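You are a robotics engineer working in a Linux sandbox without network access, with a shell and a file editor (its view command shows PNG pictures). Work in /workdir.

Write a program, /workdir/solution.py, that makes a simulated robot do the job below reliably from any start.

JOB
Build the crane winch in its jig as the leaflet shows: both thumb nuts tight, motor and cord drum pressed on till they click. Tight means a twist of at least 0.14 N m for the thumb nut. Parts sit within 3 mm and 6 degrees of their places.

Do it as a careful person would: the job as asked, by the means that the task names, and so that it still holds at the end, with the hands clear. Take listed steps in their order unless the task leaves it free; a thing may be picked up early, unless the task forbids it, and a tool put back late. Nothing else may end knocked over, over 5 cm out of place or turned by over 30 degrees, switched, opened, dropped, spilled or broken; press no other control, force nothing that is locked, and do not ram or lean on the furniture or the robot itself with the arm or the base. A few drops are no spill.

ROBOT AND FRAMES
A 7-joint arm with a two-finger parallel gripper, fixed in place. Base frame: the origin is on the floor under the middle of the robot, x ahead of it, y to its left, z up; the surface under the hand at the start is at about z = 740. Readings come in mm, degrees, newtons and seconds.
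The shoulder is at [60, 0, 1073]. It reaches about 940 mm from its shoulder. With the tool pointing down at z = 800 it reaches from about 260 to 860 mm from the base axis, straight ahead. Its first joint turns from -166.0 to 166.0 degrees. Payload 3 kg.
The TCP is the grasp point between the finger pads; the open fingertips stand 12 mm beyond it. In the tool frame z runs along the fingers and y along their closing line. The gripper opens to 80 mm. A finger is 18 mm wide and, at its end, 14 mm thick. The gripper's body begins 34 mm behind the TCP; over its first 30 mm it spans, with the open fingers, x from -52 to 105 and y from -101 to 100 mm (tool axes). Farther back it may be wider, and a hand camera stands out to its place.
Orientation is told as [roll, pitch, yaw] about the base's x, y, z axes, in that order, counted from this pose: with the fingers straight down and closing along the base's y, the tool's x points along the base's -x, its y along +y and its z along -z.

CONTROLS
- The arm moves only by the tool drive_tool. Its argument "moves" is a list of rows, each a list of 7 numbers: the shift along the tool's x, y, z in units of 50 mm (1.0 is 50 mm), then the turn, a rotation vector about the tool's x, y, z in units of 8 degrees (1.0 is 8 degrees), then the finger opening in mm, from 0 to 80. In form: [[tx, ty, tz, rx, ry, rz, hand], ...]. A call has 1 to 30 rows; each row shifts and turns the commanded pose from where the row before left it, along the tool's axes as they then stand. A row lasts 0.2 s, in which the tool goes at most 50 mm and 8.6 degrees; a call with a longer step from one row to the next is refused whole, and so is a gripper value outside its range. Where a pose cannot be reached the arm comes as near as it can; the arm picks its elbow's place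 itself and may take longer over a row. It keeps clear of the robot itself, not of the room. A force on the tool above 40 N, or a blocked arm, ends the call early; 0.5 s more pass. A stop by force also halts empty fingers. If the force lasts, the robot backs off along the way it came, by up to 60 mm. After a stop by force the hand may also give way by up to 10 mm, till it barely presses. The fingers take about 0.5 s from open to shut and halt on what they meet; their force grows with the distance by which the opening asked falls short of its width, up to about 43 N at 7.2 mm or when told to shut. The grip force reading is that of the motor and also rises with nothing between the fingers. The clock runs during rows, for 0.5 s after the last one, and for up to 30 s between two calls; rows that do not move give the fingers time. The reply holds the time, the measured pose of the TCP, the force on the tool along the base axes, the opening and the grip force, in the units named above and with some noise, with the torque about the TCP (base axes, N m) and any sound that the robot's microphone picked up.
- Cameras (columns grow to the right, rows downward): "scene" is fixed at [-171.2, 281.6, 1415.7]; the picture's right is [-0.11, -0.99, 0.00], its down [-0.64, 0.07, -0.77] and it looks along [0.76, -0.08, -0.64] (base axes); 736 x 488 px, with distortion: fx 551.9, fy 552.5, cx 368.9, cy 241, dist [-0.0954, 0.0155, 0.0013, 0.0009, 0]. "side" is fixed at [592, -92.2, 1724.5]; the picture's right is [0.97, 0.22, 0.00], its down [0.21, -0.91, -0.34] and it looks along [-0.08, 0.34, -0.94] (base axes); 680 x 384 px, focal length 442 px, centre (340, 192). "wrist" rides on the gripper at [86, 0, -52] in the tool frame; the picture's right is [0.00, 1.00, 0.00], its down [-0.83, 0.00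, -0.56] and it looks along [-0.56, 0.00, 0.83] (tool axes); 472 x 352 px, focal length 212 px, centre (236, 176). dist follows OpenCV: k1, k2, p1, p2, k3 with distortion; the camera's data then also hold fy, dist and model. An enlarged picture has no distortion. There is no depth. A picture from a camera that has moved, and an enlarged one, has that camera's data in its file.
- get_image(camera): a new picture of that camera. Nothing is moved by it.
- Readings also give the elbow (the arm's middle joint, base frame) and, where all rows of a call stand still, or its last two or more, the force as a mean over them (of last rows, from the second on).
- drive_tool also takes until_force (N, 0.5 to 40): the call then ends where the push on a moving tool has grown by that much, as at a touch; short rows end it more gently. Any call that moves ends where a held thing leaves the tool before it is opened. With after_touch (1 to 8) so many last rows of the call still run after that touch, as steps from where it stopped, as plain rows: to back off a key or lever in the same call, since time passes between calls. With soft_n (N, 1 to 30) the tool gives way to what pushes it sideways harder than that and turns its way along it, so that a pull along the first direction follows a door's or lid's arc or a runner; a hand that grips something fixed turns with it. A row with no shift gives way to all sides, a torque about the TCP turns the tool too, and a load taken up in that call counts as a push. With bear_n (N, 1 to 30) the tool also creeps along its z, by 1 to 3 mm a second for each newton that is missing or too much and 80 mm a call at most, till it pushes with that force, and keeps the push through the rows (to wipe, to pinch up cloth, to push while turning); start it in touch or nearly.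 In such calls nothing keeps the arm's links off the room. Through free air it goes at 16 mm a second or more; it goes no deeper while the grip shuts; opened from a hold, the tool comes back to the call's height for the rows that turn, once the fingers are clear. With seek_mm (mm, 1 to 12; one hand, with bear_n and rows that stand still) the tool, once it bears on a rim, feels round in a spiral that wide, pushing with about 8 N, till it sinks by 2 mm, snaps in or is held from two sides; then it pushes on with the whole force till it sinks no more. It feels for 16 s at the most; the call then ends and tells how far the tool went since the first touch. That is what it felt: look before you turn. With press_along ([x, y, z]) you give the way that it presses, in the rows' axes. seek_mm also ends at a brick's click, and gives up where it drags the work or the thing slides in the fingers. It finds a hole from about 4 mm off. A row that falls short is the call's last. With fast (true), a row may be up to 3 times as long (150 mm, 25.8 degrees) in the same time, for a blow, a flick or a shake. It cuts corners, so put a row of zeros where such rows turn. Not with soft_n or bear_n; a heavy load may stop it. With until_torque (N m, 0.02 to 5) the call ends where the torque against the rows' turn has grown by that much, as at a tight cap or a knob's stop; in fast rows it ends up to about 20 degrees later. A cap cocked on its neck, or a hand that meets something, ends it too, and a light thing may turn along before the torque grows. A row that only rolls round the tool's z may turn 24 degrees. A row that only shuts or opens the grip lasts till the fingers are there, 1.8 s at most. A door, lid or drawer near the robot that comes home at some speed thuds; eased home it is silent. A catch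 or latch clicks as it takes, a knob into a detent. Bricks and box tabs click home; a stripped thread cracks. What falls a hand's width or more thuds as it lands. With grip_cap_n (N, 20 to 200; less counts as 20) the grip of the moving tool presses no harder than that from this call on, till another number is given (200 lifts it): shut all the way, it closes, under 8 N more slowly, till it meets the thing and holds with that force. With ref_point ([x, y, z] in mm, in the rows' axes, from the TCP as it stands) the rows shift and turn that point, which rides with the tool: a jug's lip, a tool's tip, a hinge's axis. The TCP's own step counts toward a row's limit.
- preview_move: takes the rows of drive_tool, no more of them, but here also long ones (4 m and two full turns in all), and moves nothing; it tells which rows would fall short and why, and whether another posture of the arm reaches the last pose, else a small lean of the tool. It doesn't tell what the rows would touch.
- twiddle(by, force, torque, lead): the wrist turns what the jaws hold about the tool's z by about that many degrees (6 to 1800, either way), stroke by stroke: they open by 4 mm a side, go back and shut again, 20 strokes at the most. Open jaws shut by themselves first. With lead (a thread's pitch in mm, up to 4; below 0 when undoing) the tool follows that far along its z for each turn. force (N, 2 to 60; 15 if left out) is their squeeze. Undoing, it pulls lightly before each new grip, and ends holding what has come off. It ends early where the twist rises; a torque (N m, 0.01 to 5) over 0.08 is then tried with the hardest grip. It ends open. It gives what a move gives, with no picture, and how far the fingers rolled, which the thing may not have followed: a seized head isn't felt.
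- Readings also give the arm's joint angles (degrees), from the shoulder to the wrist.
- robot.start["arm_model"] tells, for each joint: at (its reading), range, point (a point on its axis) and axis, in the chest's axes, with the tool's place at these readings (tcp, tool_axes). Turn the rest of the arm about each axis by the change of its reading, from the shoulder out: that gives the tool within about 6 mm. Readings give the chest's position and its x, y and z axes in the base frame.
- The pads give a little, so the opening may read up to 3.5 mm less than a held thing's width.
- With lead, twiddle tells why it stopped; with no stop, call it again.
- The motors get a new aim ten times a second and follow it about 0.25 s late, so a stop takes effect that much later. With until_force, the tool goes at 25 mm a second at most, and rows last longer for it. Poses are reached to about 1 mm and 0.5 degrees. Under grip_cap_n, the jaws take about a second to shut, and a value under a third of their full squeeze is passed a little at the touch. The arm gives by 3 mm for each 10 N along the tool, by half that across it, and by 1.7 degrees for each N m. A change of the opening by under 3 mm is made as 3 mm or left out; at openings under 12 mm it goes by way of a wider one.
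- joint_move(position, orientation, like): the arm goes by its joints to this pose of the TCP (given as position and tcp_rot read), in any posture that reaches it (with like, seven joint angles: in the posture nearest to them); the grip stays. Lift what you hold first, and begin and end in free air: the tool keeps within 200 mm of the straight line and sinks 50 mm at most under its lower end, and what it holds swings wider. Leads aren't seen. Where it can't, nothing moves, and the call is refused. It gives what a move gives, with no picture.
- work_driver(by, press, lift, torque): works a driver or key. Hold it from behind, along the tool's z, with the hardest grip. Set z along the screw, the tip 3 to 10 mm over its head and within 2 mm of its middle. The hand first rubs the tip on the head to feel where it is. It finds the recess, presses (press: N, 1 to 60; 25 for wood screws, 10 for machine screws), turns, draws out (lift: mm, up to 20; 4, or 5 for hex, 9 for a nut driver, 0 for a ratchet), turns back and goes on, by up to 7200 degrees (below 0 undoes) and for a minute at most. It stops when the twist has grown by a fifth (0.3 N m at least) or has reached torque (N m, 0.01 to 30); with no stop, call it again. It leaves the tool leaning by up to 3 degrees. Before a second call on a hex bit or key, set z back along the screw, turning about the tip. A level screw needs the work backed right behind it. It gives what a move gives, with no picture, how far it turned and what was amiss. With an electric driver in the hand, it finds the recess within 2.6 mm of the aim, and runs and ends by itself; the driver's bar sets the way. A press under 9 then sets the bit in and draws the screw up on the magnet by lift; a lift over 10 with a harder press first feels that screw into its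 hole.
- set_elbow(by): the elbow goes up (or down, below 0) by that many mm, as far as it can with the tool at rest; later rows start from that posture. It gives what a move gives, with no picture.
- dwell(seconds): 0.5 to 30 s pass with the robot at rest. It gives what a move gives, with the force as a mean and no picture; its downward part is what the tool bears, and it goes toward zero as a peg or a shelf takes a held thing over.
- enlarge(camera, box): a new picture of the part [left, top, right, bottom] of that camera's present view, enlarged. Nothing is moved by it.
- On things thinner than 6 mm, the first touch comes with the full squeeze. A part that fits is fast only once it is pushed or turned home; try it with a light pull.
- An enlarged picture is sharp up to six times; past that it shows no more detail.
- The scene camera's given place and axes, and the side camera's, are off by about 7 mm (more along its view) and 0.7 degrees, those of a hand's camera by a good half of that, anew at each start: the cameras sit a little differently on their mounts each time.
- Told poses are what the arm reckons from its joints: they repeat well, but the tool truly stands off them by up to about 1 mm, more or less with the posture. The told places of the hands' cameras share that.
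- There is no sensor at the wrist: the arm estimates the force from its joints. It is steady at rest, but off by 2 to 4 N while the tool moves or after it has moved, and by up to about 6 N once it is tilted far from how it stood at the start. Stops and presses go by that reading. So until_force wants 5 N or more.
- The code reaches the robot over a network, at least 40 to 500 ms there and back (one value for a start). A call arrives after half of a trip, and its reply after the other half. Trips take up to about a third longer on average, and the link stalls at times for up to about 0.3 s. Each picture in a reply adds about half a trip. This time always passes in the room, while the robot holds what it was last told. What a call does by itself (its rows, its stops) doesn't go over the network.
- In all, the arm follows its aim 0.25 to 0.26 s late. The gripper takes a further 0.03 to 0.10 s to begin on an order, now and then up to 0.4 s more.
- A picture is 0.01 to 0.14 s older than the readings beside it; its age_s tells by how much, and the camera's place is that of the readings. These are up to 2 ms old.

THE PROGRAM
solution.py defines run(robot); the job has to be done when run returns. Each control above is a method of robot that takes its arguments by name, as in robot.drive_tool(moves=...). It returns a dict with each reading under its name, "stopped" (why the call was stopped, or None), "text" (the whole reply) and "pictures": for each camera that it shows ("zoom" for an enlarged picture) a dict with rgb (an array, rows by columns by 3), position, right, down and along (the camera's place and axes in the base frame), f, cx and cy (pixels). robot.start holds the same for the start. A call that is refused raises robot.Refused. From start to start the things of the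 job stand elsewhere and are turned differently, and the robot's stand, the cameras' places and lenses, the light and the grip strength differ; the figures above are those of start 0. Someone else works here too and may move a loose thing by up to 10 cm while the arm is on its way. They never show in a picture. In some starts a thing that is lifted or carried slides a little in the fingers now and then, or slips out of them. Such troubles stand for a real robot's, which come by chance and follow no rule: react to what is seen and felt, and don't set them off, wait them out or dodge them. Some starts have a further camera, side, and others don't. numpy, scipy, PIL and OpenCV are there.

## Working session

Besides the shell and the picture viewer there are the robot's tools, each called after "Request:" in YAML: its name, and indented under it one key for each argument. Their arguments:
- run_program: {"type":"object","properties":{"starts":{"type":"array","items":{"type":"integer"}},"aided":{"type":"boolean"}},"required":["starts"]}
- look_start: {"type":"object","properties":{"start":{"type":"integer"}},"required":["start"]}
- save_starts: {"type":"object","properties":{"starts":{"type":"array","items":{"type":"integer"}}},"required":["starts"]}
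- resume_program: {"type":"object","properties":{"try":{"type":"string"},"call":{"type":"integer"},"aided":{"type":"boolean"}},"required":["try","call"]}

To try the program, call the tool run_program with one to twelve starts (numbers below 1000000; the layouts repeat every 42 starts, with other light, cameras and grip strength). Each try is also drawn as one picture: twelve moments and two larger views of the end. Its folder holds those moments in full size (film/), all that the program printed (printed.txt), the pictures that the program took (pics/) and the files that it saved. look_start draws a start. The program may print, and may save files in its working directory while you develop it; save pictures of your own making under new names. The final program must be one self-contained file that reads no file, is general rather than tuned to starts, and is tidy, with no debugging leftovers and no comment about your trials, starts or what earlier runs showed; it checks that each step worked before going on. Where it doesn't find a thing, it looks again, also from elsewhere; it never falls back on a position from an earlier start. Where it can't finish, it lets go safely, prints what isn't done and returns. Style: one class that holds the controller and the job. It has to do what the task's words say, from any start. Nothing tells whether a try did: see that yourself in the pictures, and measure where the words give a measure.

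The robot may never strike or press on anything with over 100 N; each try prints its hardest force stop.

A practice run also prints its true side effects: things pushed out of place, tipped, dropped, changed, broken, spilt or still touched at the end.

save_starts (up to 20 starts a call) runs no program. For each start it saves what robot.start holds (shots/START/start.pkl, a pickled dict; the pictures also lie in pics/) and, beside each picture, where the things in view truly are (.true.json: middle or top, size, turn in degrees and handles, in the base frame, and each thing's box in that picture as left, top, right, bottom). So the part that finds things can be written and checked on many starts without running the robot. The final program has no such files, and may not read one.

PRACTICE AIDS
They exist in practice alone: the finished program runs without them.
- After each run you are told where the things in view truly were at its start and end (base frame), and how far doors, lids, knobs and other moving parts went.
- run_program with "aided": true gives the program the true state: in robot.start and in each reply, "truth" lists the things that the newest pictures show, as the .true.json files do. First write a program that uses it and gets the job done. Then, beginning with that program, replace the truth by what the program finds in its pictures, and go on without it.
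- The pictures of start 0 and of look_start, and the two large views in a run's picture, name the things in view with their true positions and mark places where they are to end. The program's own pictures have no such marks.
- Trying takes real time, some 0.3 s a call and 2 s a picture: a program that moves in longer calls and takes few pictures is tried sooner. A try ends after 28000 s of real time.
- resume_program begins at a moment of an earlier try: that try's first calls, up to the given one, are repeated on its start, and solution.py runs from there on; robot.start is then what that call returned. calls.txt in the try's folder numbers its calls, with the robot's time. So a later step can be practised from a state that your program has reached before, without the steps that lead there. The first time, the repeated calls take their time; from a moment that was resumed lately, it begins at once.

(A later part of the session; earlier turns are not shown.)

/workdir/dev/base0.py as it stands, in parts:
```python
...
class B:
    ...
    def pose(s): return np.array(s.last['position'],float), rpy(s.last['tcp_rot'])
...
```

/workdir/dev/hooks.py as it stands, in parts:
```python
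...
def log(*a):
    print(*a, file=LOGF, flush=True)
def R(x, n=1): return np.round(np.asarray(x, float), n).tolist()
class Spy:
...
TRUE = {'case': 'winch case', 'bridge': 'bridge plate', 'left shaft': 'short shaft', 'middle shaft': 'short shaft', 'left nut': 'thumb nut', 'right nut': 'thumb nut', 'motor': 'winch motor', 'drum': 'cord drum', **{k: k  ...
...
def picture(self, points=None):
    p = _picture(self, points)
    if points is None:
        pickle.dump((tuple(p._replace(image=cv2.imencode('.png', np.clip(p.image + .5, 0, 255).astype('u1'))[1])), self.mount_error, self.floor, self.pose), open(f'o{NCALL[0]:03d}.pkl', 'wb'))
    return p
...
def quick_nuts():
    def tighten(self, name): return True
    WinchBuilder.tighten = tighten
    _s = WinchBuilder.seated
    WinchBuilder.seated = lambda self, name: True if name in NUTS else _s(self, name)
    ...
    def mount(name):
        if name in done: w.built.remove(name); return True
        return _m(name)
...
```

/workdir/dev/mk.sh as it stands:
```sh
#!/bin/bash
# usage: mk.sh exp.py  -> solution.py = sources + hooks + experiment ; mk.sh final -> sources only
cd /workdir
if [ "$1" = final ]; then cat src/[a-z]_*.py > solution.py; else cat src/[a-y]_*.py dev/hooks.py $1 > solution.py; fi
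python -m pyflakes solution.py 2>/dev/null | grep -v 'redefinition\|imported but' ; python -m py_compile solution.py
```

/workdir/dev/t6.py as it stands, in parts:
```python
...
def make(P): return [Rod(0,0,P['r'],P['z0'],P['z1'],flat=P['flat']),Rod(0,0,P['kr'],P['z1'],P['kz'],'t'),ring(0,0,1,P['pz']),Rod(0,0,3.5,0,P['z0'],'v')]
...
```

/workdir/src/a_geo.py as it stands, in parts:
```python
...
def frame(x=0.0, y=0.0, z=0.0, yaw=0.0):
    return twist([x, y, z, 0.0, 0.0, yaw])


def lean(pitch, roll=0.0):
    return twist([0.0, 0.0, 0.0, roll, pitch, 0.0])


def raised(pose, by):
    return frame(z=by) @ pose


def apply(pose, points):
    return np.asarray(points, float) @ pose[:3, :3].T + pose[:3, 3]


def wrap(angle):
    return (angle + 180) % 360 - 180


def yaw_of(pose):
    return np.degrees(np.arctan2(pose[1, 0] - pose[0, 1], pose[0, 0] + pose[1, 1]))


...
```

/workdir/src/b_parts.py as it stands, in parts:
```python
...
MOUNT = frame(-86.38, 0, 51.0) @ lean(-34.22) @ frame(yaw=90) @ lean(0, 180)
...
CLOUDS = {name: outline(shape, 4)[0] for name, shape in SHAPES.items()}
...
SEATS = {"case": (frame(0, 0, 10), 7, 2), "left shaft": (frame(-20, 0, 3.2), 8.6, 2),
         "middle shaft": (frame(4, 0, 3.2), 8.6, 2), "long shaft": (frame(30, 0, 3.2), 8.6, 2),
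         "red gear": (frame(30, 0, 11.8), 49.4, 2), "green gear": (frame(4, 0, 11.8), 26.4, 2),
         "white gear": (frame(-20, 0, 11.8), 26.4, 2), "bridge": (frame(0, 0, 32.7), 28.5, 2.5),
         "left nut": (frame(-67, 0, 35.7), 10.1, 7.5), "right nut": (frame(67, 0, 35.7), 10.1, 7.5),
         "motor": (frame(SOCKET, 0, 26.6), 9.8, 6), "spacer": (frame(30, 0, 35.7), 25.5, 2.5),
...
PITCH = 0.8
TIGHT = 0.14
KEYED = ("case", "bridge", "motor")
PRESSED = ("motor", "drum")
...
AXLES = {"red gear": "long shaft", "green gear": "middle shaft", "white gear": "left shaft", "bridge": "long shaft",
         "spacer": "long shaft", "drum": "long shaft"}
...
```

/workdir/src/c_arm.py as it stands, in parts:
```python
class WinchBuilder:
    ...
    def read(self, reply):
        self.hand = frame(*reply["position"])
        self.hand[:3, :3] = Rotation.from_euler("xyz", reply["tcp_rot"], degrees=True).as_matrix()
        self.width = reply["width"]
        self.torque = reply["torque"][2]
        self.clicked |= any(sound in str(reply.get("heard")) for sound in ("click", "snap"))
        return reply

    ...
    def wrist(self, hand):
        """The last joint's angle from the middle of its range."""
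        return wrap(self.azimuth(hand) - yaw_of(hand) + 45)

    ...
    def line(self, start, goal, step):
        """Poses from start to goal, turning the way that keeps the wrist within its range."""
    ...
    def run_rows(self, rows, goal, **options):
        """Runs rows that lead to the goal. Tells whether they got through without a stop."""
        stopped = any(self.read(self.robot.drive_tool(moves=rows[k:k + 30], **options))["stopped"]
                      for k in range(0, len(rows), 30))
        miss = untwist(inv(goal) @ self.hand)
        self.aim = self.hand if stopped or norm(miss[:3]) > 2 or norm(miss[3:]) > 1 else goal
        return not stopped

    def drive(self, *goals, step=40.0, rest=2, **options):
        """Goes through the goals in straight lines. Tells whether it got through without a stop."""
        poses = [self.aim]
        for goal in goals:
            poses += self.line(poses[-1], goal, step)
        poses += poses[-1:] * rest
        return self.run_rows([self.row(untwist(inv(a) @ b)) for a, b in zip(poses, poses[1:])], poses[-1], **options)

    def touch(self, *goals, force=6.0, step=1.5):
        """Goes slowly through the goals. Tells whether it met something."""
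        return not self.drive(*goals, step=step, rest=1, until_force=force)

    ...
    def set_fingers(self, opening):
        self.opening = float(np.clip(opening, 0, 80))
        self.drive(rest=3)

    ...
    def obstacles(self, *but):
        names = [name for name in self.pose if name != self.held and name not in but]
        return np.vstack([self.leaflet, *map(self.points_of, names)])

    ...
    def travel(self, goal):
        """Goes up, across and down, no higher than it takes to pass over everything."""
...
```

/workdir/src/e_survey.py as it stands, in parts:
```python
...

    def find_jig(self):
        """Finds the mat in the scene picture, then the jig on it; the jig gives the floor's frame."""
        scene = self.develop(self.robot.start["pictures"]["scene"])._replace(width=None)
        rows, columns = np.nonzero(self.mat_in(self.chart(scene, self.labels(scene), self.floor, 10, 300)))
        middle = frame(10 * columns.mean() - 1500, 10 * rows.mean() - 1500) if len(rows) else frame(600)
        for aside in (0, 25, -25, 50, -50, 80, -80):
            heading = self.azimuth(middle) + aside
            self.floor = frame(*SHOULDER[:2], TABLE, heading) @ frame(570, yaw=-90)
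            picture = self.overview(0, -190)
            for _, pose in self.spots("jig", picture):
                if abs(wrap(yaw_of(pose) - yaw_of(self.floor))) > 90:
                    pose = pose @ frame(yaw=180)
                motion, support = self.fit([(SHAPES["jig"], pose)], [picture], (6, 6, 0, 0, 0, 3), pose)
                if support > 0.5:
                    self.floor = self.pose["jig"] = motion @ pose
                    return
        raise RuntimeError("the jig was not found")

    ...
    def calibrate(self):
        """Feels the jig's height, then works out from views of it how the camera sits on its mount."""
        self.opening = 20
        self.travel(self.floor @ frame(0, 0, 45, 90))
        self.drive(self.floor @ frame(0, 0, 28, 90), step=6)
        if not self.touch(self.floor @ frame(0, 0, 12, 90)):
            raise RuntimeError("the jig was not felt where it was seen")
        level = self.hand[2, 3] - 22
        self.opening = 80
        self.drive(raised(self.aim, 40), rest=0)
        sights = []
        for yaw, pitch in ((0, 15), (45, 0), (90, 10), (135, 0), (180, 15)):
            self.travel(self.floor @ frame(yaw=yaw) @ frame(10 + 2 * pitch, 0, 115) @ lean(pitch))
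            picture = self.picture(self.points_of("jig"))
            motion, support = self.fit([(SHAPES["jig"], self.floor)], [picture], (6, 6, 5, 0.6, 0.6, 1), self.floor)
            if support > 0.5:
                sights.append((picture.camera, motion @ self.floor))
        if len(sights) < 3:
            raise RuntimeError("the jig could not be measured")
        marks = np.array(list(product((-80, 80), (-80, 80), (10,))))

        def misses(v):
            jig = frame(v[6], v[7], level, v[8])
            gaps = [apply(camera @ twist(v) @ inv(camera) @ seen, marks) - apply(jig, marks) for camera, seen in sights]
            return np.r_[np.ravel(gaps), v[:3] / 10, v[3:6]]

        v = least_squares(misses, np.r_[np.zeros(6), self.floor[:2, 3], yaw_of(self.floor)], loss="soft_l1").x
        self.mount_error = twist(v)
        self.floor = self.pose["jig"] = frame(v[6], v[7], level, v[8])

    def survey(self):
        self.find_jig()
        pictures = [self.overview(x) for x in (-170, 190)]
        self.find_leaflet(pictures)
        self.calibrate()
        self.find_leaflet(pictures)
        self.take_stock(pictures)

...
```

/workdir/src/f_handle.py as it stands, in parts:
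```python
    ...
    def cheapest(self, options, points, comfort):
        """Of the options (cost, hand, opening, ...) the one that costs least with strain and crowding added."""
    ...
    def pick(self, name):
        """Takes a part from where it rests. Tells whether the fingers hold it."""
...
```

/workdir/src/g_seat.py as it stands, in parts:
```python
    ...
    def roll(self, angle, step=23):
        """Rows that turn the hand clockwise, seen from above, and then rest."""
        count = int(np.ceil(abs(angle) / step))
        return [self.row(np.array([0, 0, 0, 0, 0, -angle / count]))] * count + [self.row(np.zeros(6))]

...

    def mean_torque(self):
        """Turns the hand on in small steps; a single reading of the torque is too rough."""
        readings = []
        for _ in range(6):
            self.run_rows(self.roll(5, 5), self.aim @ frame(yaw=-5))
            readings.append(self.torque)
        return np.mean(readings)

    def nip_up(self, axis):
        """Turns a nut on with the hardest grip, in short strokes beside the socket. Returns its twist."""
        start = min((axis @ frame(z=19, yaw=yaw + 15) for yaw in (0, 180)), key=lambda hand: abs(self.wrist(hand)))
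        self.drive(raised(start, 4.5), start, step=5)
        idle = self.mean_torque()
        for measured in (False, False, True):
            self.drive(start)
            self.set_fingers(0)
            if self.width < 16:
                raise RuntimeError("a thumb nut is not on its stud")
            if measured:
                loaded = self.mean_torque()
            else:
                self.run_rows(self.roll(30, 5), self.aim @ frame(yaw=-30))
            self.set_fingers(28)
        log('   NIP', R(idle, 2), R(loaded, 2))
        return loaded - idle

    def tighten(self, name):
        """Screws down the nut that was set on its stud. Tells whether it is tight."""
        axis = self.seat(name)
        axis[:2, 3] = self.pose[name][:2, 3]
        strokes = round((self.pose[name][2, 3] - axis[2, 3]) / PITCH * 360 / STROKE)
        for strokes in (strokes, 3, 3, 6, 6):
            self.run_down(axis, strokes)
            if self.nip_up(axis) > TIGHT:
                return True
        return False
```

```bash
cd /workdir
python - <<'E'
p='src/g_seat.py'; s=open(p).read()
i=s.index('    def mean_torque'); j=s.index('    def tighten')
s=s[:i]+'''    def nip_up(self, axis):
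        """Turns a nut on with the hardest grip, in short strokes beside the socket. Tells whether it is tight."""
        start = min((axis @ frame(z=19, yaw=yaw + 15) for yaw in (0, 180)), key=lambda hand: abs(self.wrist(hand)))
        self.drive(raised(start, 4.5), start, step=5)
        stops = 0
        for torque in TWISTS:
            self.drive(start)
            self.set_fingers(0)
            if self.width < 16:
                raise RuntimeError("a thumb nut is not on its stud")
            stops += not self.run_rows(self.roll(30, 5), self.aim @ frame(yaw=-30), until_torque=torque)
            self.set_fingers(28)
            if stops == 2:
                return True
        return False

'''+s[j:]
s=s.replace("if self.nip_up(axis) > TIGHT:","if self.nip_up(axis):")
open(p,'w').write(s)
p='src/b_parts.py'; s=open(p).read()
s=s.replace("TIGHT = 0.14\n","# The twists in N m at which a nut's last strokes stop; a weak grip slips before the higher one.\nTWISTS = (0.3, 0.3, 0.3, 0.17, 0.17, 0.17)\n")
open(p,'w').write(s)
p='src/e_survey.py'; s=open(p).read()
s=s.replace("if not self.touch(self.floor @ frame(0, 0, 12, 90)):","if not self.touch(self.floor @ frame(0, 0, 12, 90), step=1):")
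s=s.replace('''    def find_jig(self):''','''    def look_at(self, points, distance, pitch, shunned=None):
        """A picture of the points from that far, with about that pitch and a yaw well away from the shunned one."""
        options = []
        for yaw, leaning in product(range(0, 360, 20), (0, 15, 30, 40)):
            hand = frame(*points.mean(0), yaw) @ lean(leaning) @ frame(*-apply(MOUNT, (0, 0, distance)))
            alike = 0 if shunned is None else max(100 - abs(wrap(yaw - shunned)), 0) / 10
            options.append((abs(leaning - pitch) / 8 + alike, hand, 80))
        cost, *choice = self.cheapest(options, self.obstacles(), 25)
        if cost < 100:
            self.opening = 80
            self.travel(choice[0])
        return self.picture(points)

    def find_jig(self):''')
open(p,'w').write(s)
E
cat > dev/x.py <<'E'
def packed(p): return tuple(p._replace(image=cv2.imencode('.png', np.clip(p.image + .5, 0, 255).astype('u1'))[1]))
def run(robot):
    quick_nuts()
    w=make(robot); w.survey()
    rng=np.random.default_rng(int(robot.start['pictures']['scene']['rgb'].sum())%100000)
    names=list(SEATS); first=rng.choice([0,1,1,1,4,4,7,8,8]); log('FIRST',first)
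    if first==0: w.pose['_']=None; del w.pose['_']
    for k,name in enumerate(names):
        try:
            if k<first:
                if w.mount(name): w.built.append(name)
                continue
            if not w.pick(name): continue
            seat=w.pose['jig']@(SEATS['case'][0] if name!='case' else np.eye(4))@SEATS[name][0]
            turn=yaw_of(w.hand@w.in_hand) if name not in KEYED else yaw_of(seat)
            goal=frame(*seat[:3,3],turn); goal=raised(goal,SEATS[name][1]+(38 if name in AXLES else 12))@inv(w.in_hand)
            if name not in KEYED: goal[:3,:3]=w.aim[:3,:3]
            h=max(goal[2,3],w.aim[2,3]+40); a,b=raised(w.aim,h-w.aim[2,3]),raised(goal,h-goal[2,3])
            path=w.line(a,b,5); f=rng.choice([rng.uniform(0,1),rng.uniform(.75,1),1-rng.uniform(0,.04)]); at=path[min(int(f*len(path)),len(path)-1)]
            w.travel(at); fall=w.hand[:3,3].copy(); w.held=None; del w.pose[name]
            w.set_fingers(w.width+12); w.drive(raised(w.aim,40)); r=w.robot.dwell(seconds=1)
            cell=lambda c,s,z:np.array([[c[0]+i*s,c[1]+j*s,w.floor[2,3]+zz] for i in(-1,1) for j in(-1,1) for zz in z])
            w.look_at(cell(fall,70,(10,)),250,30); r=w.robot.get_image(camera='wrist')
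            known=[p[:3,3] for n,p in w.pose.items() if TRUE.get(n)==TRUE[name]]+DONE.get(TRUE[name],[])
            T=[t for t in r['truth'] if t['name']==TRUE[name] and all(norm(np.array(t['centre'][:2])-q[:2])>5 for q in known)]
            if not T: log('DROP',name,'not in truth'); continue
            t=min(T,key=lambda t:norm(np.array(t['centre'][:2])-fall[:2])); c=np.array(t['centre'],float); DONE.setdefault(TRUE[name],[]).append(c)
            rad=norm(np.ptp(CLOUDS[name],axis=0))/2; off=c+np.r_[rng.uniform(-55,55,2),0]
            P=[w.look_at(cell(off,60+rad*.7,(10,)),250,30)]
            P.append(w.look_at(cell(c,rad*.8,(0,45)),150+rad,0)); P.append(w.look_at(cell(c,rad*.8,(0,45)),150+rad,0,yaw_of(w.hand)))
            log('DROP',name,'from',R(apply(inv(w.floor),fall),0),'to',R(apply(inv(w.floor),c),0),'tilt',t['tilt'])
            pickle.dump(dict(name=name,pictures=[packed(p) for p in P],truth=t,off=off,fall=fall,pose=dict(w.pose),floor=w.floor,mount=w.mount_error,leaflet=w.leaflet,built=list(w.built),on_tray=list(w.on_tray),yaw=yaw_of(at@w.in_hand)),open(f'd{k:02d}.pkl','wb'))
        except RuntimeError as e:
            log('ERR',name,e); w.held=None; w.set_fingers(60)
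DONE={}
_seat=WinchBuilder.seat
WinchBuilder.seat=lambda self,name: _seat(self,name) if 'case' in self.built or name=='case' else self.pose['jig']@SEATS['case'][0]@SEATS[name][0]
E
dev/mk.sh dev/x.py
```

```text
(no output)
```

Request:
run_program:
  starts: [0,1,2,4,5,7,8,9,10,14,16,19]
  aided: true

```text
start 0: the program ran to its end; ended at 495 s after 293 calls; force stops 0; side effects: none; picture: runs/028_start0/film.png
truly, at the start (base frame, mm): winch case middle [340.0, 385.0, 763.0], turned 116.0 degrees; long shaft middle [783.0, 181.0, 775.0], turned 134.0 degrees; red gear middle [799.0, 93.0, 756.0], turned 134.0 degrees; green gear middle [844.0, 46.0, 756.0], turned 134.0 degrees; white gear middle [754.0, 140.0, 756.0], turned 134.0 degrees; bridge plate middle [484.0, 154.0, 746.0], turned -24.0 degrees; spacer middle [459.0, 289.0, 744.0], turned -106.0 degrees; thumb nut middle [523.0, 337.0, 747.0], turned -116.0 degrees; thumb nut middle [394.0, 102.0, 747.0], turned -180.0 degrees; winch motor middle [880.0, 76.0, 766.0], turned -46.0 degrees; cord drum middle [504.0, 5.0, 752.0], turned 17.0 degrees
truly, at the end (base frame, mm): winch case middle [596.0, 206.0, 773.0], turned -45.0 degrees; long shaft middle [712.0, 132.0, 742.0], turned -162.0 degrees; short shaft middle [611.0, 188.0, 755.0], turned -177.0 degrees; short shaft middle [600.0, 213.0, 770.0], turned 134.0 degrees; red gear middle [605.0, 168.0, 770.0], turned 136.0 degrees; green gear middle [810.0, 66.0, 756.0], turned 133.0 degrees; white gear middle [727.0, 151.0, 756.0], turned 133.0 degrees; bridge plate middle [535.0, 156.0, 746.0], turned -53.0 degrees; spacer middle [715.0, 211.0, 744.0], turned -101.0 degrees; thumb nut middle [704.0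, 138.0, 750.0], turned 153.0 degrees; thumb nut middle [533.0, 235.0, 770.0], turned -179.0 degrees; winch motor middle [627.0, 187.0, 769.0], turned -46.0 degrees; cord drum middle [671.0, 253.0, 752.0], turned 179.0 degrees; leaflet middle [853.0, 338.0, 873.0], turned -44.0 degrees; gear stand middle [813.0, 106.0, 749.0], turned -47.0 degrees

start 1: the program ran to its end; ended at 452 s after 329 calls; force stops 0; side effects: none; picture: runs/028_start1/film.png
truly, at the start (base frame, mm): winch case middle [623.0, 72.0, 763.0], turned 4.0 degrees; long shaft middle [516.0, -389.0, 775.0], turned 82.0 degrees; red gear middle [456.0, -456.0, 756.0], turned 82.0 degrees; green gear middle [446.0, -520.0, 756.0], turned 82.0 degrees; white gear middle [465.0, -392.0, 756.0], turned 82.0 degrees; bridge plate middle [445.0, 153.0, 746.0], turned -105.0 degrees; spacer middle [290.0, 12.0, 744.0], turned 18.0 degrees; thumb nut middle [519.0, -46.0, 747.0], turned -49.0 degrees; thumb nut middle [310.0, -136.0, 747.0], turned -34.0 degrees; winch motor middle [492.0, -530.0, 766.0], turned -98.0 degrees; cord drum middle [330.0, -399.0, 752.0], turned -61.0 degrees; gear stand middle [475.0, -459.0, 749.0], turned -98.0 degrees; leaflet middle [719.0, -289.0, 873.0], turned -93.0 degrees
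truly, at the end (base frame, mm): winch case middle [517.0, -175.0, 773.0], turned -90.0 degrees; short shaft middle [509.0, -345.0, 742.0], turned 175.0 degrees; red gear middle [517.0, -211.0, 772.0], turned 134.0 degrees; green gear middle [517.0, -185.0, 772.0], turned 135.0 degrees; white gear middle [516.0, -161.0, 772.0], turned 105.0 degrees; bridge plate middle [517.0, -181.0, 789.0], turned -90.0 degrees; spacer middle [448.0, -121.0, 744.0], turned 18.0 degrees; thumb nut middle [514.0, -226.0, 797.0], turned 6.0 degrees; thumb nut middle [310.0, -136.0, 747.0], turned -34.0 degrees; winch motor middle [472.0, -435.0, 753.0], turned -86.0 degrees; cord drum middle [330.0, -399.0, 752.0], turned -61.0 degrees; gear stand middle [476.0, -460.0, 749.0], turned -98.0 degrees; leaflet middle [719.0, -289.0, 873.0], turned -93.0 degrees

start 2: the program ran to its end; ended at 497 s after 277 calls; force stops 0; side effects: wi drum on the floor; picture: runs/028_start2/film.png
truly, at the start (base frame, mm): winch case middle [522.0, 489.0, 763.0], turned -148.0 degrees; long shaft middle [818.0, 184.0, 775.0], turned 122.0 degrees; red gear middle [815.0, 94.0, 756.0], turned 122.0 degrees; green gear middle [850.0, 39.0, 756.0], turned 122.0 degrees; white gear middle [781.0, 149.0, 756.0], turned 122.0 degrees; bridge plate middle [332.0, 398.0, 746.0], turned -89.0 degrees; spacer middle [613.0, 397.0, 744.0], turned -62.0 degrees; thumb nut middle [687.0, 353.0, 747.0], turned -75.0 degrees; thumb nut middle [735.0, 305.0, 747.0], turned 123.0 degrees; winch motor middle [891.0, 61.0, 766.0], turned -58.0 degrees; cord drum middle [562.0, 18.0, 752.0], turned 18.0 degrees
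truly, at the end (base frame, mm): winch case middle [596.0, 277.0, 773.0], turned -45.0 degrees; red gear middle [621.0, 252.0, 772.0], turned 179.0 degrees; green gear middle [602.0, 270.0, 772.0], turned 103.0 degrees; white gear middle [585.0, 288.0, 772.0], turned 150.0 degrees; bridge plate middle [470.0, 306.0, 746.0], turned -89.0 degrees; spacer middle [621.0, 251.0, 786.0], turned -65.0 degrees; thumb nut middle [687.0, 353.0, 747.0], turned -75.0 degrees; thumb nut middle [572.0, 319.0, 760.0], turned 123.0 degrees; winch motor middle [704.0, 291.0, 750.0], turned -106.0 degrees; cord drum middle [398.0, -367.0, 12.0], turned -124.0 degrees

start 4: the program ran to its end; ended at 458 s after 295 calls; force stops 0; side effects: none; picture: runs/028_start4/film.png
truly, at the start (base frame, mm): winch case middle [658.0, 283.0, 763.0], turned 139.0 degrees; long shaft middle [739.0, 54.0, 775.0], turned 113.0 degrees; red gear middle [722.0, -35.0, 756.0], turned 113.0 degrees; green gear middle [747.0, -94.0, 756.0], turned 113.0 degrees; white gear middle [697.0, 25.0, 756.0], turned 113.0 degrees; bridge plate middle [424.0, 437.0, 746.0], turned -148.0 degrees; spacer middle [817.0, 115.0, 744.0], turned -101.0 degrees; thumb nut middle [452.0, 130.0, 747.0], turned -60.0 degrees; thumb nut middle [458.0, 310.0, 747.0], turned 60.0 degrees; winch motor middle [792.0, -79.0, 766.0], turned -67.0 degrees; cord drum middle [547.0, -3.0, 752.0], turned 100.0 degrees
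truly, at the end (base frame, mm): winch case middle [595.0, 206.0, 773.0], turned -45.0 degrees; long shaft middle [621.0, 182.0, 782.0], turned 179.0 degrees; short shaft middle [585.0, 216.0, 771.0], turned -147.0 degrees; red gear middle [620.0, 181.0, 772.0], turned 90.0 degrees; green gear middle [602.0, 199.0, 772.0], turned 180.0 degrees; white gear middle [584.0, 216.0, 772.0], turned 155.0 degrees; bridge plate middle [634.0, 259.0, 751.0], turned -45.0 degrees; spacer middle [787.0, 249.0, 747.0], turned -154.0 degrees; thumb nut middle [663.0, 164.0, 770.0], turned -66.0 degrees; thumb nut middle [486.0, 294.0, 747.0], turned 60.0 degrees; winch motor middle [663.0, 103.0, 758.0], turned -54.0 degrees; cord drum middle [697.0, 272.0, 752.0], turned 103.0 degrees; leaflet middle [803.0, 393.0, 873.0], turned -50.0 degrees; gear stand middle [741.0, -27.0, 749.0], turned -67.0 degrees

start 5: the program ran to its end; ended at 423 s after 298 calls; force stops 0; side effects: none; picture: runs/028_start5/film.png
truly, at the start (base frame, mm): winch case middle [434.0, 438.0, 763.0], turned 113.0 degrees; long shaft middle [721.0, 144.0, 775.0], turned 115.0 degrees; short shaft middle [741.0, 103.0, 763.0], turned 115.0 degrees; short shaft middle [760.0, 62.0, 763.0], turned 115.0 degrees; red gear middle [708.0, 55.0, 756.0], turned 115.0 degrees; green gear middle [736.0, -4.0, 756.0], turned 115.0 degrees; white gear middle [680.0, 113.0, 756.0], turned 115.0 degrees; bridge plate middle [354.0, 254.0, 746.0], turned -165.0 degrees; spacer middle [473.0, 171.0, 744.0], turned 44.0 degrees; thumb nut middle [453.0, 55.0, 747.0], turned -98.0 degrees; thumb nut middle [684.0, 319.0, 747.0], turned -137.0 degrees; winch motor middle [780.0, 13.0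, 766.0], turned -65.0 degrees; cord drum middle [428.0, 132.0, 752.0], turned -159.0 degrees; leaflet middle [707.0, 484.0, 873.0], turned -42.0 degrees; centre column middle [189.0, 613.0, 801.0], turned -45.0 degrees; collar middle [125.0, 556.0, 744.0], turned 135.0 degrees
truly, at the end (base frame, mm): winch case middle [560.0, 242.0, 773.0], turned -45.0 degrees; long shaft middle [585.0, 217.0, 782.0], turned 178.0 degrees; short shaft middle [567.0, 236.0, 770.0], turned 149.0 degrees; short shaft middle [550.0, 253.0, 770.0], turned -167.0 degrees; red gear middle [585.0, 217.0, 772.0], turned 116.0 degrees; green gear middle [552.0, 132.0, 751.0], turned 174.0 degrees; white gear middle [490.0, 203.0, 750.0], turned 135.0 degrees; bridge plate middle [484.0, 239.0, 756.0], turned -42.0 degrees; spacer middle [618.0, 202.0, 760.0], turned -30.0 degrees; thumb nut middle [515.0, 288.0, 799.0], turned -105.0 degrees; thumb nut middle [641.0, 242.0, 750.0], turned 139.0 degrees; winch motor middle [523.0, 258.0, 760.0], turned -134.0 degrees; cord drum middle [462.0, 150.0, 752.0], turned -160.0 degrees; gear stand middle [726.0, 62.0, 749.0], turned -64.0 degrees; leaflet middle [707.0, 484.0, 873.0], turned -42.0 degrees

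start 7: the program ran to its end; ended at 402 s after 280 calls; force stops 0; side effects: none; picture: runs/028_start7/film.png
truly, at the start (base frame, mm): winch case middle [85.0, 537.0, 763.0], turned -27.0 degrees; long shaft middle [493.0, 589.0, 775.0], turned -168.0 degrees; short shaft middle [537.0, 598.0, 763.0], turned -168.0 degrees; short shaft middle [581.0, 608.0, 763.0], turned -168.0 degrees; red gear middle [577.0, 556.0, 756.0], turned -168.0 degrees; green gear middle [641.0, 569.0, 756.0], turned -168.0 degrees; white gear middle [514.0, 542.0, 756.0], turned -168.0 degrees; bridge plate middle [91.0, 356.0, 746.0], turned 17.0 degrees; spacer middle [261.0, 286.0, 744.0], turned 25.0 degrees; thumb nut middle [397.0, 415.0, 747.0], turned -114.0 degrees; thumb nut middle [387.0, 294.0, 747.0], turned -129.0 degrees; winch motor middle [634.0, 616.0, 766.0], turned 12.0 degrees; cord drum middle [303.0, 378.0, 752.0], turned -99.0 degrees; centre column middle [-200.0, 517.0, 801.0], turned 0.0 degrees; top knob middle [-215.0, 362.0, 755.0], turned 0.0 degrees; collar middle [-205.0, 432.0, 744.0], turned 180.0 degrees
truly, at the end (base frame, mm): winch case middle [325.0, 517.0, 773.0], turned 0.0 degrees; long shaft middle [361.0, 518.0, 782.0], turned -123.0 degrees; short shaft middle [334.0, 518.0, 771.0], turned -167.0 degrees; short shaft middle [310.0, 517.0, 770.0], turned -148.0 degrees; red gear middle [520.0, 569.0, 765.0], turned -170.0 degrees; green gear middle [586.0, 560.0, 757.0], turned -170.0 degrees; white gear middle [513.0, 542.0, 756.0], turned -168.0 degrees; bridge plate middle [331.0, 439.0, 746.0], turned 6.0 degrees; spacer middle [284.0, 458.0, 747.0], turned -28.0 degrees; thumb nut middle [287.0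, 531.0, 760.0], turned 99.0 degrees; thumb nut middle [378.0, 511.0, 762.0], turned -58.0 degrees; winch motor middle [424.0, 557.0, 771.0], turned 4.0 degrees; cord drum middle [347.0, 504.0, 768.0], turned 25.0 degrees; gear stand middle [572.0, 576.0, 749.0], turned 12.0 degrees; leaflet middle [219.0, 773.0, 873.0], turned -1.0 degrees

start 8: the program ran to its end; ended at 420 s after 291 calls; force stops 2, the hardest at 55 N; side effects: wi spacer on the floor; picture: runs/028_start8/film.png
truly, at the start (base frame, mm): winch case middle [464.0, 400.0, 763.0], turned -132.0 degrees; long shaft middle [815.0, 172.0, 775.0], turned 118.0 degrees; short shaft middle [836.0, 132.0, 763.0], turned 118.0 degrees; short shaft middle [857.0, 93.0, 763.0], turned 118.0 degrees; red gear middle [806.0, 82.0, 756.0], turned 118.0 degrees; green gear middle [837.0, 25.0, 756.0], turned 118.0 degrees; white gear middle [775.0, 139.0, 756.0], turned 118.0 degrees; bridge plate middle [316.0, 291.0, 746.0], turned -156.0 degrees; spacer middle [380.0, 221.0, 744.0], turned 80.0 degrees; thumb nut middle [592.0, 351.0, 747.0], turned -10.0 degrees; thumb nut middle [549.0, 18.0, 747.0], turned -71.0 degrees; winch motor middle [880.0, 44.0, 766.0], turned -62.0 degrees; cord drum middle [396.0, 83.0, 752.0], turned -40.0 degrees
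truly, at the end (base frame, mm): winch case middle [595.0, 206.0, 773.0], turned -45.0 degrees; long shaft middle [620.0, 181.0, 782.0], turned 88.0 degrees; red gear middle [620.0, 181.0, 772.0], turned 165.0 degrees; green gear middle [602.0, 199.0, 772.0], turned 105.0 degrees; white gear middle [585.0, 216.0, 772.0], turned 151.0 degrees; bridge plate middle [538.0, 164.0, 746.0], turned -44.0 degrees; spacer middle [713.0, -413.0, 7.0], turned 37.0 degrees; thumb nut middle [551.0, 250.0, 798.0], turned -8.0 degrees; thumb nut middle [540.0, 17.0, 747.0], turned -35.0 degrees; winch motor middle [619.0, 350.0, 747.0], turned 124.0 degrees; cord drum middle [515.0, 113.0, 752.0], turned -32.0 degrees; gear stand middle [825.0, 92.0, 749.0], turned -61.0 degrees; leaflet middle [790.0, 424.0, 873.0], turned -43.0 degrees

start 9: the program ran to its end; ended at 431 s after 298 calls; force stops 0; side effects: none; picture: runs/028_start9/film.png
truly, at the start (base frame, mm): winch case middle [434.0, 432.0, 763.0], turned 93.0 degrees; long shaft middle [773.0, 137.0, 775.0], turned 107.0 degrees; red gear middle [747.0, 51.0, 756.0], turned 107.0 degrees; green gear middle [766.0, -12.0, 756.0], turned 107.0 degrees; white gear middle [728.0, 113.0, 756.0], turned 107.0 degrees; bridge plate middle [245.0, 366.0, 746.0], turned -155.0 degrees; spacer middle [601.0, 309.0, 744.0], turned 159.0 degrees; thumb nut middle [380.0, 238.0, 747.0], turned 137.0 degrees; thumb nut middle [454.0, 171.0, 747.0], turned 157.0 degrees; winch motor middle [812.0, -1.0, 766.0], turned -73.0 degrees; cord drum middle [671.0, 313.0, 752.0], turned 166.0 degrees
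truly, at the end (base frame, mm): winch case middle [560.0, 242.0, 773.0], turned -45.0 degrees; long shaft middle [597.0, 208.0, 755.0], turned -91.0 degrees; short shaft middle [584.0, 237.0, 755.0], turned -130.0 degrees; red gear middle [590.0, 203.0, 766.0], turned 91.0 degrees; green gear middle [547.0, 242.0, 770.0], turned 21.0 degrees; white gear middle [537.0, 272.0, 763.0], turned -9.0 degrees; bridge plate middle [439.0, 287.0, 746.0], turned -88.0 degrees; spacer middle [679.0, 360.0, 747.0], turned 137.0 degrees; thumb nut middle [596.0, 180.0, 765.0], turned 129.0 degrees; thumb nut middle [515.0, 271.0, 763.0], turned 123.0 degrees; winch motor middle [687.0, 120.0, 758.0], turned -60.0 degrees; cord drum middle [680.0, 315.0, 752.0], turned 166.0 degrees; leaflet middle [719.0, 462.0, 873.0], turned -43.0 degrees; gear stand middle [767.0, 57.0, 749.0], turned -73.0 degrees

start 10: the program ran to its end; ended at 428 s after 294 calls; force stops 0; side effects: wi drum on the floor; picture: runs/028_start10/film.png
truly, at the start (base frame, mm): winch case middle [450.0, 498.0, 763.0], turned 180.0 degrees; long shaft middle [747.0, 74.0, 775.0], turned 148.0 degrees; red gear middle [783.0, -8.0, 756.0], turned 148.0 degrees; green gear middle [838.0, -43.0, 756.0], turned 148.0 degrees; white gear middle [728.0, 26.0, 756.0], turned 148.0 degrees; bridge plate middle [333.0, 296.0, 746.0], turned -151.0 degrees; spacer middle [776.0, 241.0, 744.0], turned -52.0 degrees; thumb nut middle [742.0, 342.0, 747.0], turned 32.0 degrees; thumb nut middle [530.0, 129.0, 747.0], turned -124.0 degrees; winch motor middle [866.0, -5.0, 766.0], turned -32.0 degrees; cord drum middle [659.0, 105.0, 752.0], turned -24.0 degrees
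truly, at the end (base frame, mm): winch case middle [630.0, 242.0, 773.0], turned -45.0 degrees; red gear middle [655.0, 217.0, 772.0], turned -150.0 degrees; green gear middle [636.0, 236.0, 772.0], turned 75.0 degrees; white gear middle [620.0, 253.0, 772.0], turned 165.0 degrees; bridge plate middle [634.0, 239.0, 789.0], turned -45.0 degrees; spacer middle [788.0, 346.0, 744.0], turned -34.0 degrees; thumb nut middle [729.0, 311.0, 747.0], turned 33.0 degrees; thumb nut middle [587.0, 286.0, 798.0], turned -124.0 degrees; winch motor middle [750.0, 314.0, 747.0], turned 8.0 degrees; cord drum middle [367.0, 195.0, 12.0], turned -96.0 degrees; top knob middle [139.0, 514.0, 755.0], turned -45.0 degrees; collar middle [196.0, 556.0, 744.0], turned 135.0 degrees; centre column middle [260.0, 613.0, 801.0], turned -45.0 degrees

start 14: the program ran to its end; ended at 506 s after 278 calls; force stops 0; side effects: none; picture: runs/028_start14/film.png
truly, at the start (base frame, mm): winch case middle [424.0, 395.0, 763.0], turned -41.0 degrees; long shaft middle [733.0, 70.0, 775.0], turned 146.0 degrees; red gear middle [767.0, -13.0, 756.0], turned 146.0 degrees; green gear middle [821.0, -49.0, 756.0], turned 146.0 degrees; white gear middle [713.0, 23.0, 756.0], turned 146.0 degrees; bridge plate middle [365.0, 233.0, 746.0], turned -82.0 degrees; spacer middle [852.0, 201.0, 744.0], turned 72.0 degrees; thumb nut middle [495.0, 137.0, 747.0], turned -2.0 degrees; thumb nut middle [546.0, -65.0, 747.0], turned -111.0 degrees; winch motor middle [850.0, -11.0, 766.0], turned -34.0 degrees; cord drum middle [555.0, 115.0, 752.0], turned -168.0 degrees; top knob middle [104.0, 479.0, 755.0], turned -45.0 degrees; leaflet middle [714.0, 428.0, 873.0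], turned -33.0 degrees
truly, at the end (base frame, mm): winch case middle [424.0, 395.0, 763.0], turned -40.0 degrees; long shaft middle [651.0, 172.0, 752.0], turned -106.0 degrees; short shaft middle [619.0, 216.0, 752.0], turned -126.0 degrees; short shaft middle [579.0, 218.0, 762.0], turned 173.0 degrees; red gear middle [614.0, 180.0, 760.0], turned 135.0 degrees; green gear middle [592.0, 195.0, 761.0], turned 100.0 degrees; white gear middle [581.0, 216.0, 760.0], turned 155.0 degrees; bridge plate middle [564.0, 150.0, 752.0], turned -45.0 degrees; spacer middle [697.0, 250.0, 744.0], turned 56.0 degrees; thumb nut middle [547.0, 234.0, 757.0], turned -37.0 degrees; thumb nut middle [585.0, 21.0, 747.0], turned -108.0 degrees; winch motor middle [565.0, 268.0, 764.0], turned 114.0 degrees; cord drum middle [555.0, 115.0, 752.0], turned -168.0 degrees; gear stand middle [778.0, 3.0, 749.0], turned -34.0 degrees; leaflet middle [714.0, 428.0, 873.0], turned -33.0 degrees

start 16: the program ran to its end; ended at 475 s after 298 calls; force stops 0; side effects: none; picture: runs/028_start16/film.png
truly, at the start (base frame, mm): winch case middle [521.0, 450.0, 763.0], turned -84.0 degrees; long shaft middle [761.0, 83.0, 775.0], turned 169.0 degrees; red gear middle [824.0, 20.0, 756.0], turned 169.0 degrees; green gear middle [888.0, 7.0, 756.0], turned 169.0 degrees; white gear middle [761.0, 32.0, 756.0], turned 169.0 degrees; bridge plate middle [383.0, 327.0, 746.0], turned 83.0 degrees; spacer middle [555.0, 267.0, 744.0], turned 128.0 degrees; thumb nut middle [424.0, 194.0, 747.0], turned -93.0 degrees; thumb nut middle [776.0, 272.0, 747.0], turned 93.0 degrees; winch motor middle [900.0, 52.0, 766.0], turned -11.0 degrees; cord drum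 middle [736.0, 372.0, 752.0], turned 61.0 degrees; centre column middle [295.0, 648.0, 801.0], turned -45.0 degrees; top knob middle [175.0, 549.0, 755.0], turned -45.0 degrees; collar middle [231.0, 592.0, 744.0], turned 135.0 degrees; crown gear middle [111.0, 613.0, 748.0], turned -45.0 degrees
truly, at the end (base frame, mm): winch case middle [667.0, 277.0, 773.0], turned -45.0 degrees; long shaft middle [690.0, 252.0, 782.0], turned -167.0 degrees; short shaft middle [674.0, 271.0, 771.0], turned -168.0 degrees; short shaft middle [655.0, 288.0, 771.0], turned -167.0 degrees; red gear middle [773.0, 108.0, 751.0], turned 156.0 degrees; green gear middle [659.0, 267.0, 768.0], turned -109.0 degrees; white gear middle [655.0, 289.0, 774.0], turned 158.0 degrees; bridge plate middle [617.0, 234.0, 746.0], turned -44.0 degrees; spacer middle [678.0, 237.0, 760.0], turned -48.0 degrees; thumb nut middle [693.0, 237.0, 763.0], turned 104.0 degrees; thumb nut middle [623.0, 321.0, 798.0], turned 94.0 degrees; winch motor middle [714.0, 243.0, 762.0], turned -107.0 degrees; cord drum middle [685.0, 249.0, 818.0], turned 64.0 degrees; gear stand middle [829.0, 39.0, 749.0], turned -12.0 degrees; leaflet middle [839.0, 499.0, 873.0], turned -39.0 degrees

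start 19: the program ran to its end; ended at 466 s after 301 calls; force stops 0; side effects: none; picture: runs/028_start19/film.png
truly, at the start (base frame, mm): winch case middle [101.0, 567.0, 763.0], turned 160.0 degrees; long shaft middle [511.0, 517.0, 775.0], turned 156.0 degrees; red gear middle [560.0, 441.0, 756.0], turned 156.0 degrees; green gear middle [619.0, 415.0, 756.0], turned 156.0 degrees; white gear middle [500.0, 468.0, 756.0], turned 156.0 degrees; bridge plate middle [66.0, 383.0, 746.0], turned -80.0 degrees; spacer middle [497.0, 306.0, 744.0], turned -31.0 degrees; thumb nut middle [268.0, 398.0, 747.0], turned 13.0 degrees; thumb nut middle [267.0, 324.0, 747.0], turned 62.0 degrees; winch motor middle [641.0, 457.0, 766.0], turned -24.0 degrees; cord drum middle [396.0, 616.0, 752.0], turned -90.0 degrees; gear stand middle [568.0, 460.0, 749.0], turned -24.0 degrees
truly, at the end (base frame, mm): winch case middle [326.0, 517.0, 773.0], turned 0.0 degrees; short shaft middle [335.0, 518.0, 771.0], turned -169.0 degrees; short shaft middle [311.0, 517.0, 771.0], turned -105.0 degrees; red gear middle [360.0, 518.0, 772.0], turned 145.0 degrees; green gear middle [335.0, 518.0, 772.0], turned -135.0 degrees; white gear middle [311.0, 517.0, 772.0], turned -165.0 degrees; bridge plate middle [305.0, 453.0, 746.0], turned 0.0 degrees; spacer middle [369.0, 480.0, 754.0], turned -12.0 degrees; thumb nut middle [383.0, 415.0, 750.0], turned 179.0 degrees; thumb nut middle [145.0, 313.0, 750.0], turned 26.0 degrees; winch motor middle [386.0, 505.0, 771.0], turned -27.0 degrees; cord drum middle [360.0, 518.0, 806.0], turned -91.0 degrees; gear stand middle [568.0, 460.0, 749.0], turned -24.0 degrees; leaflet middle [345.0, 777.0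, 873.0], turned -3.0 degrees
```

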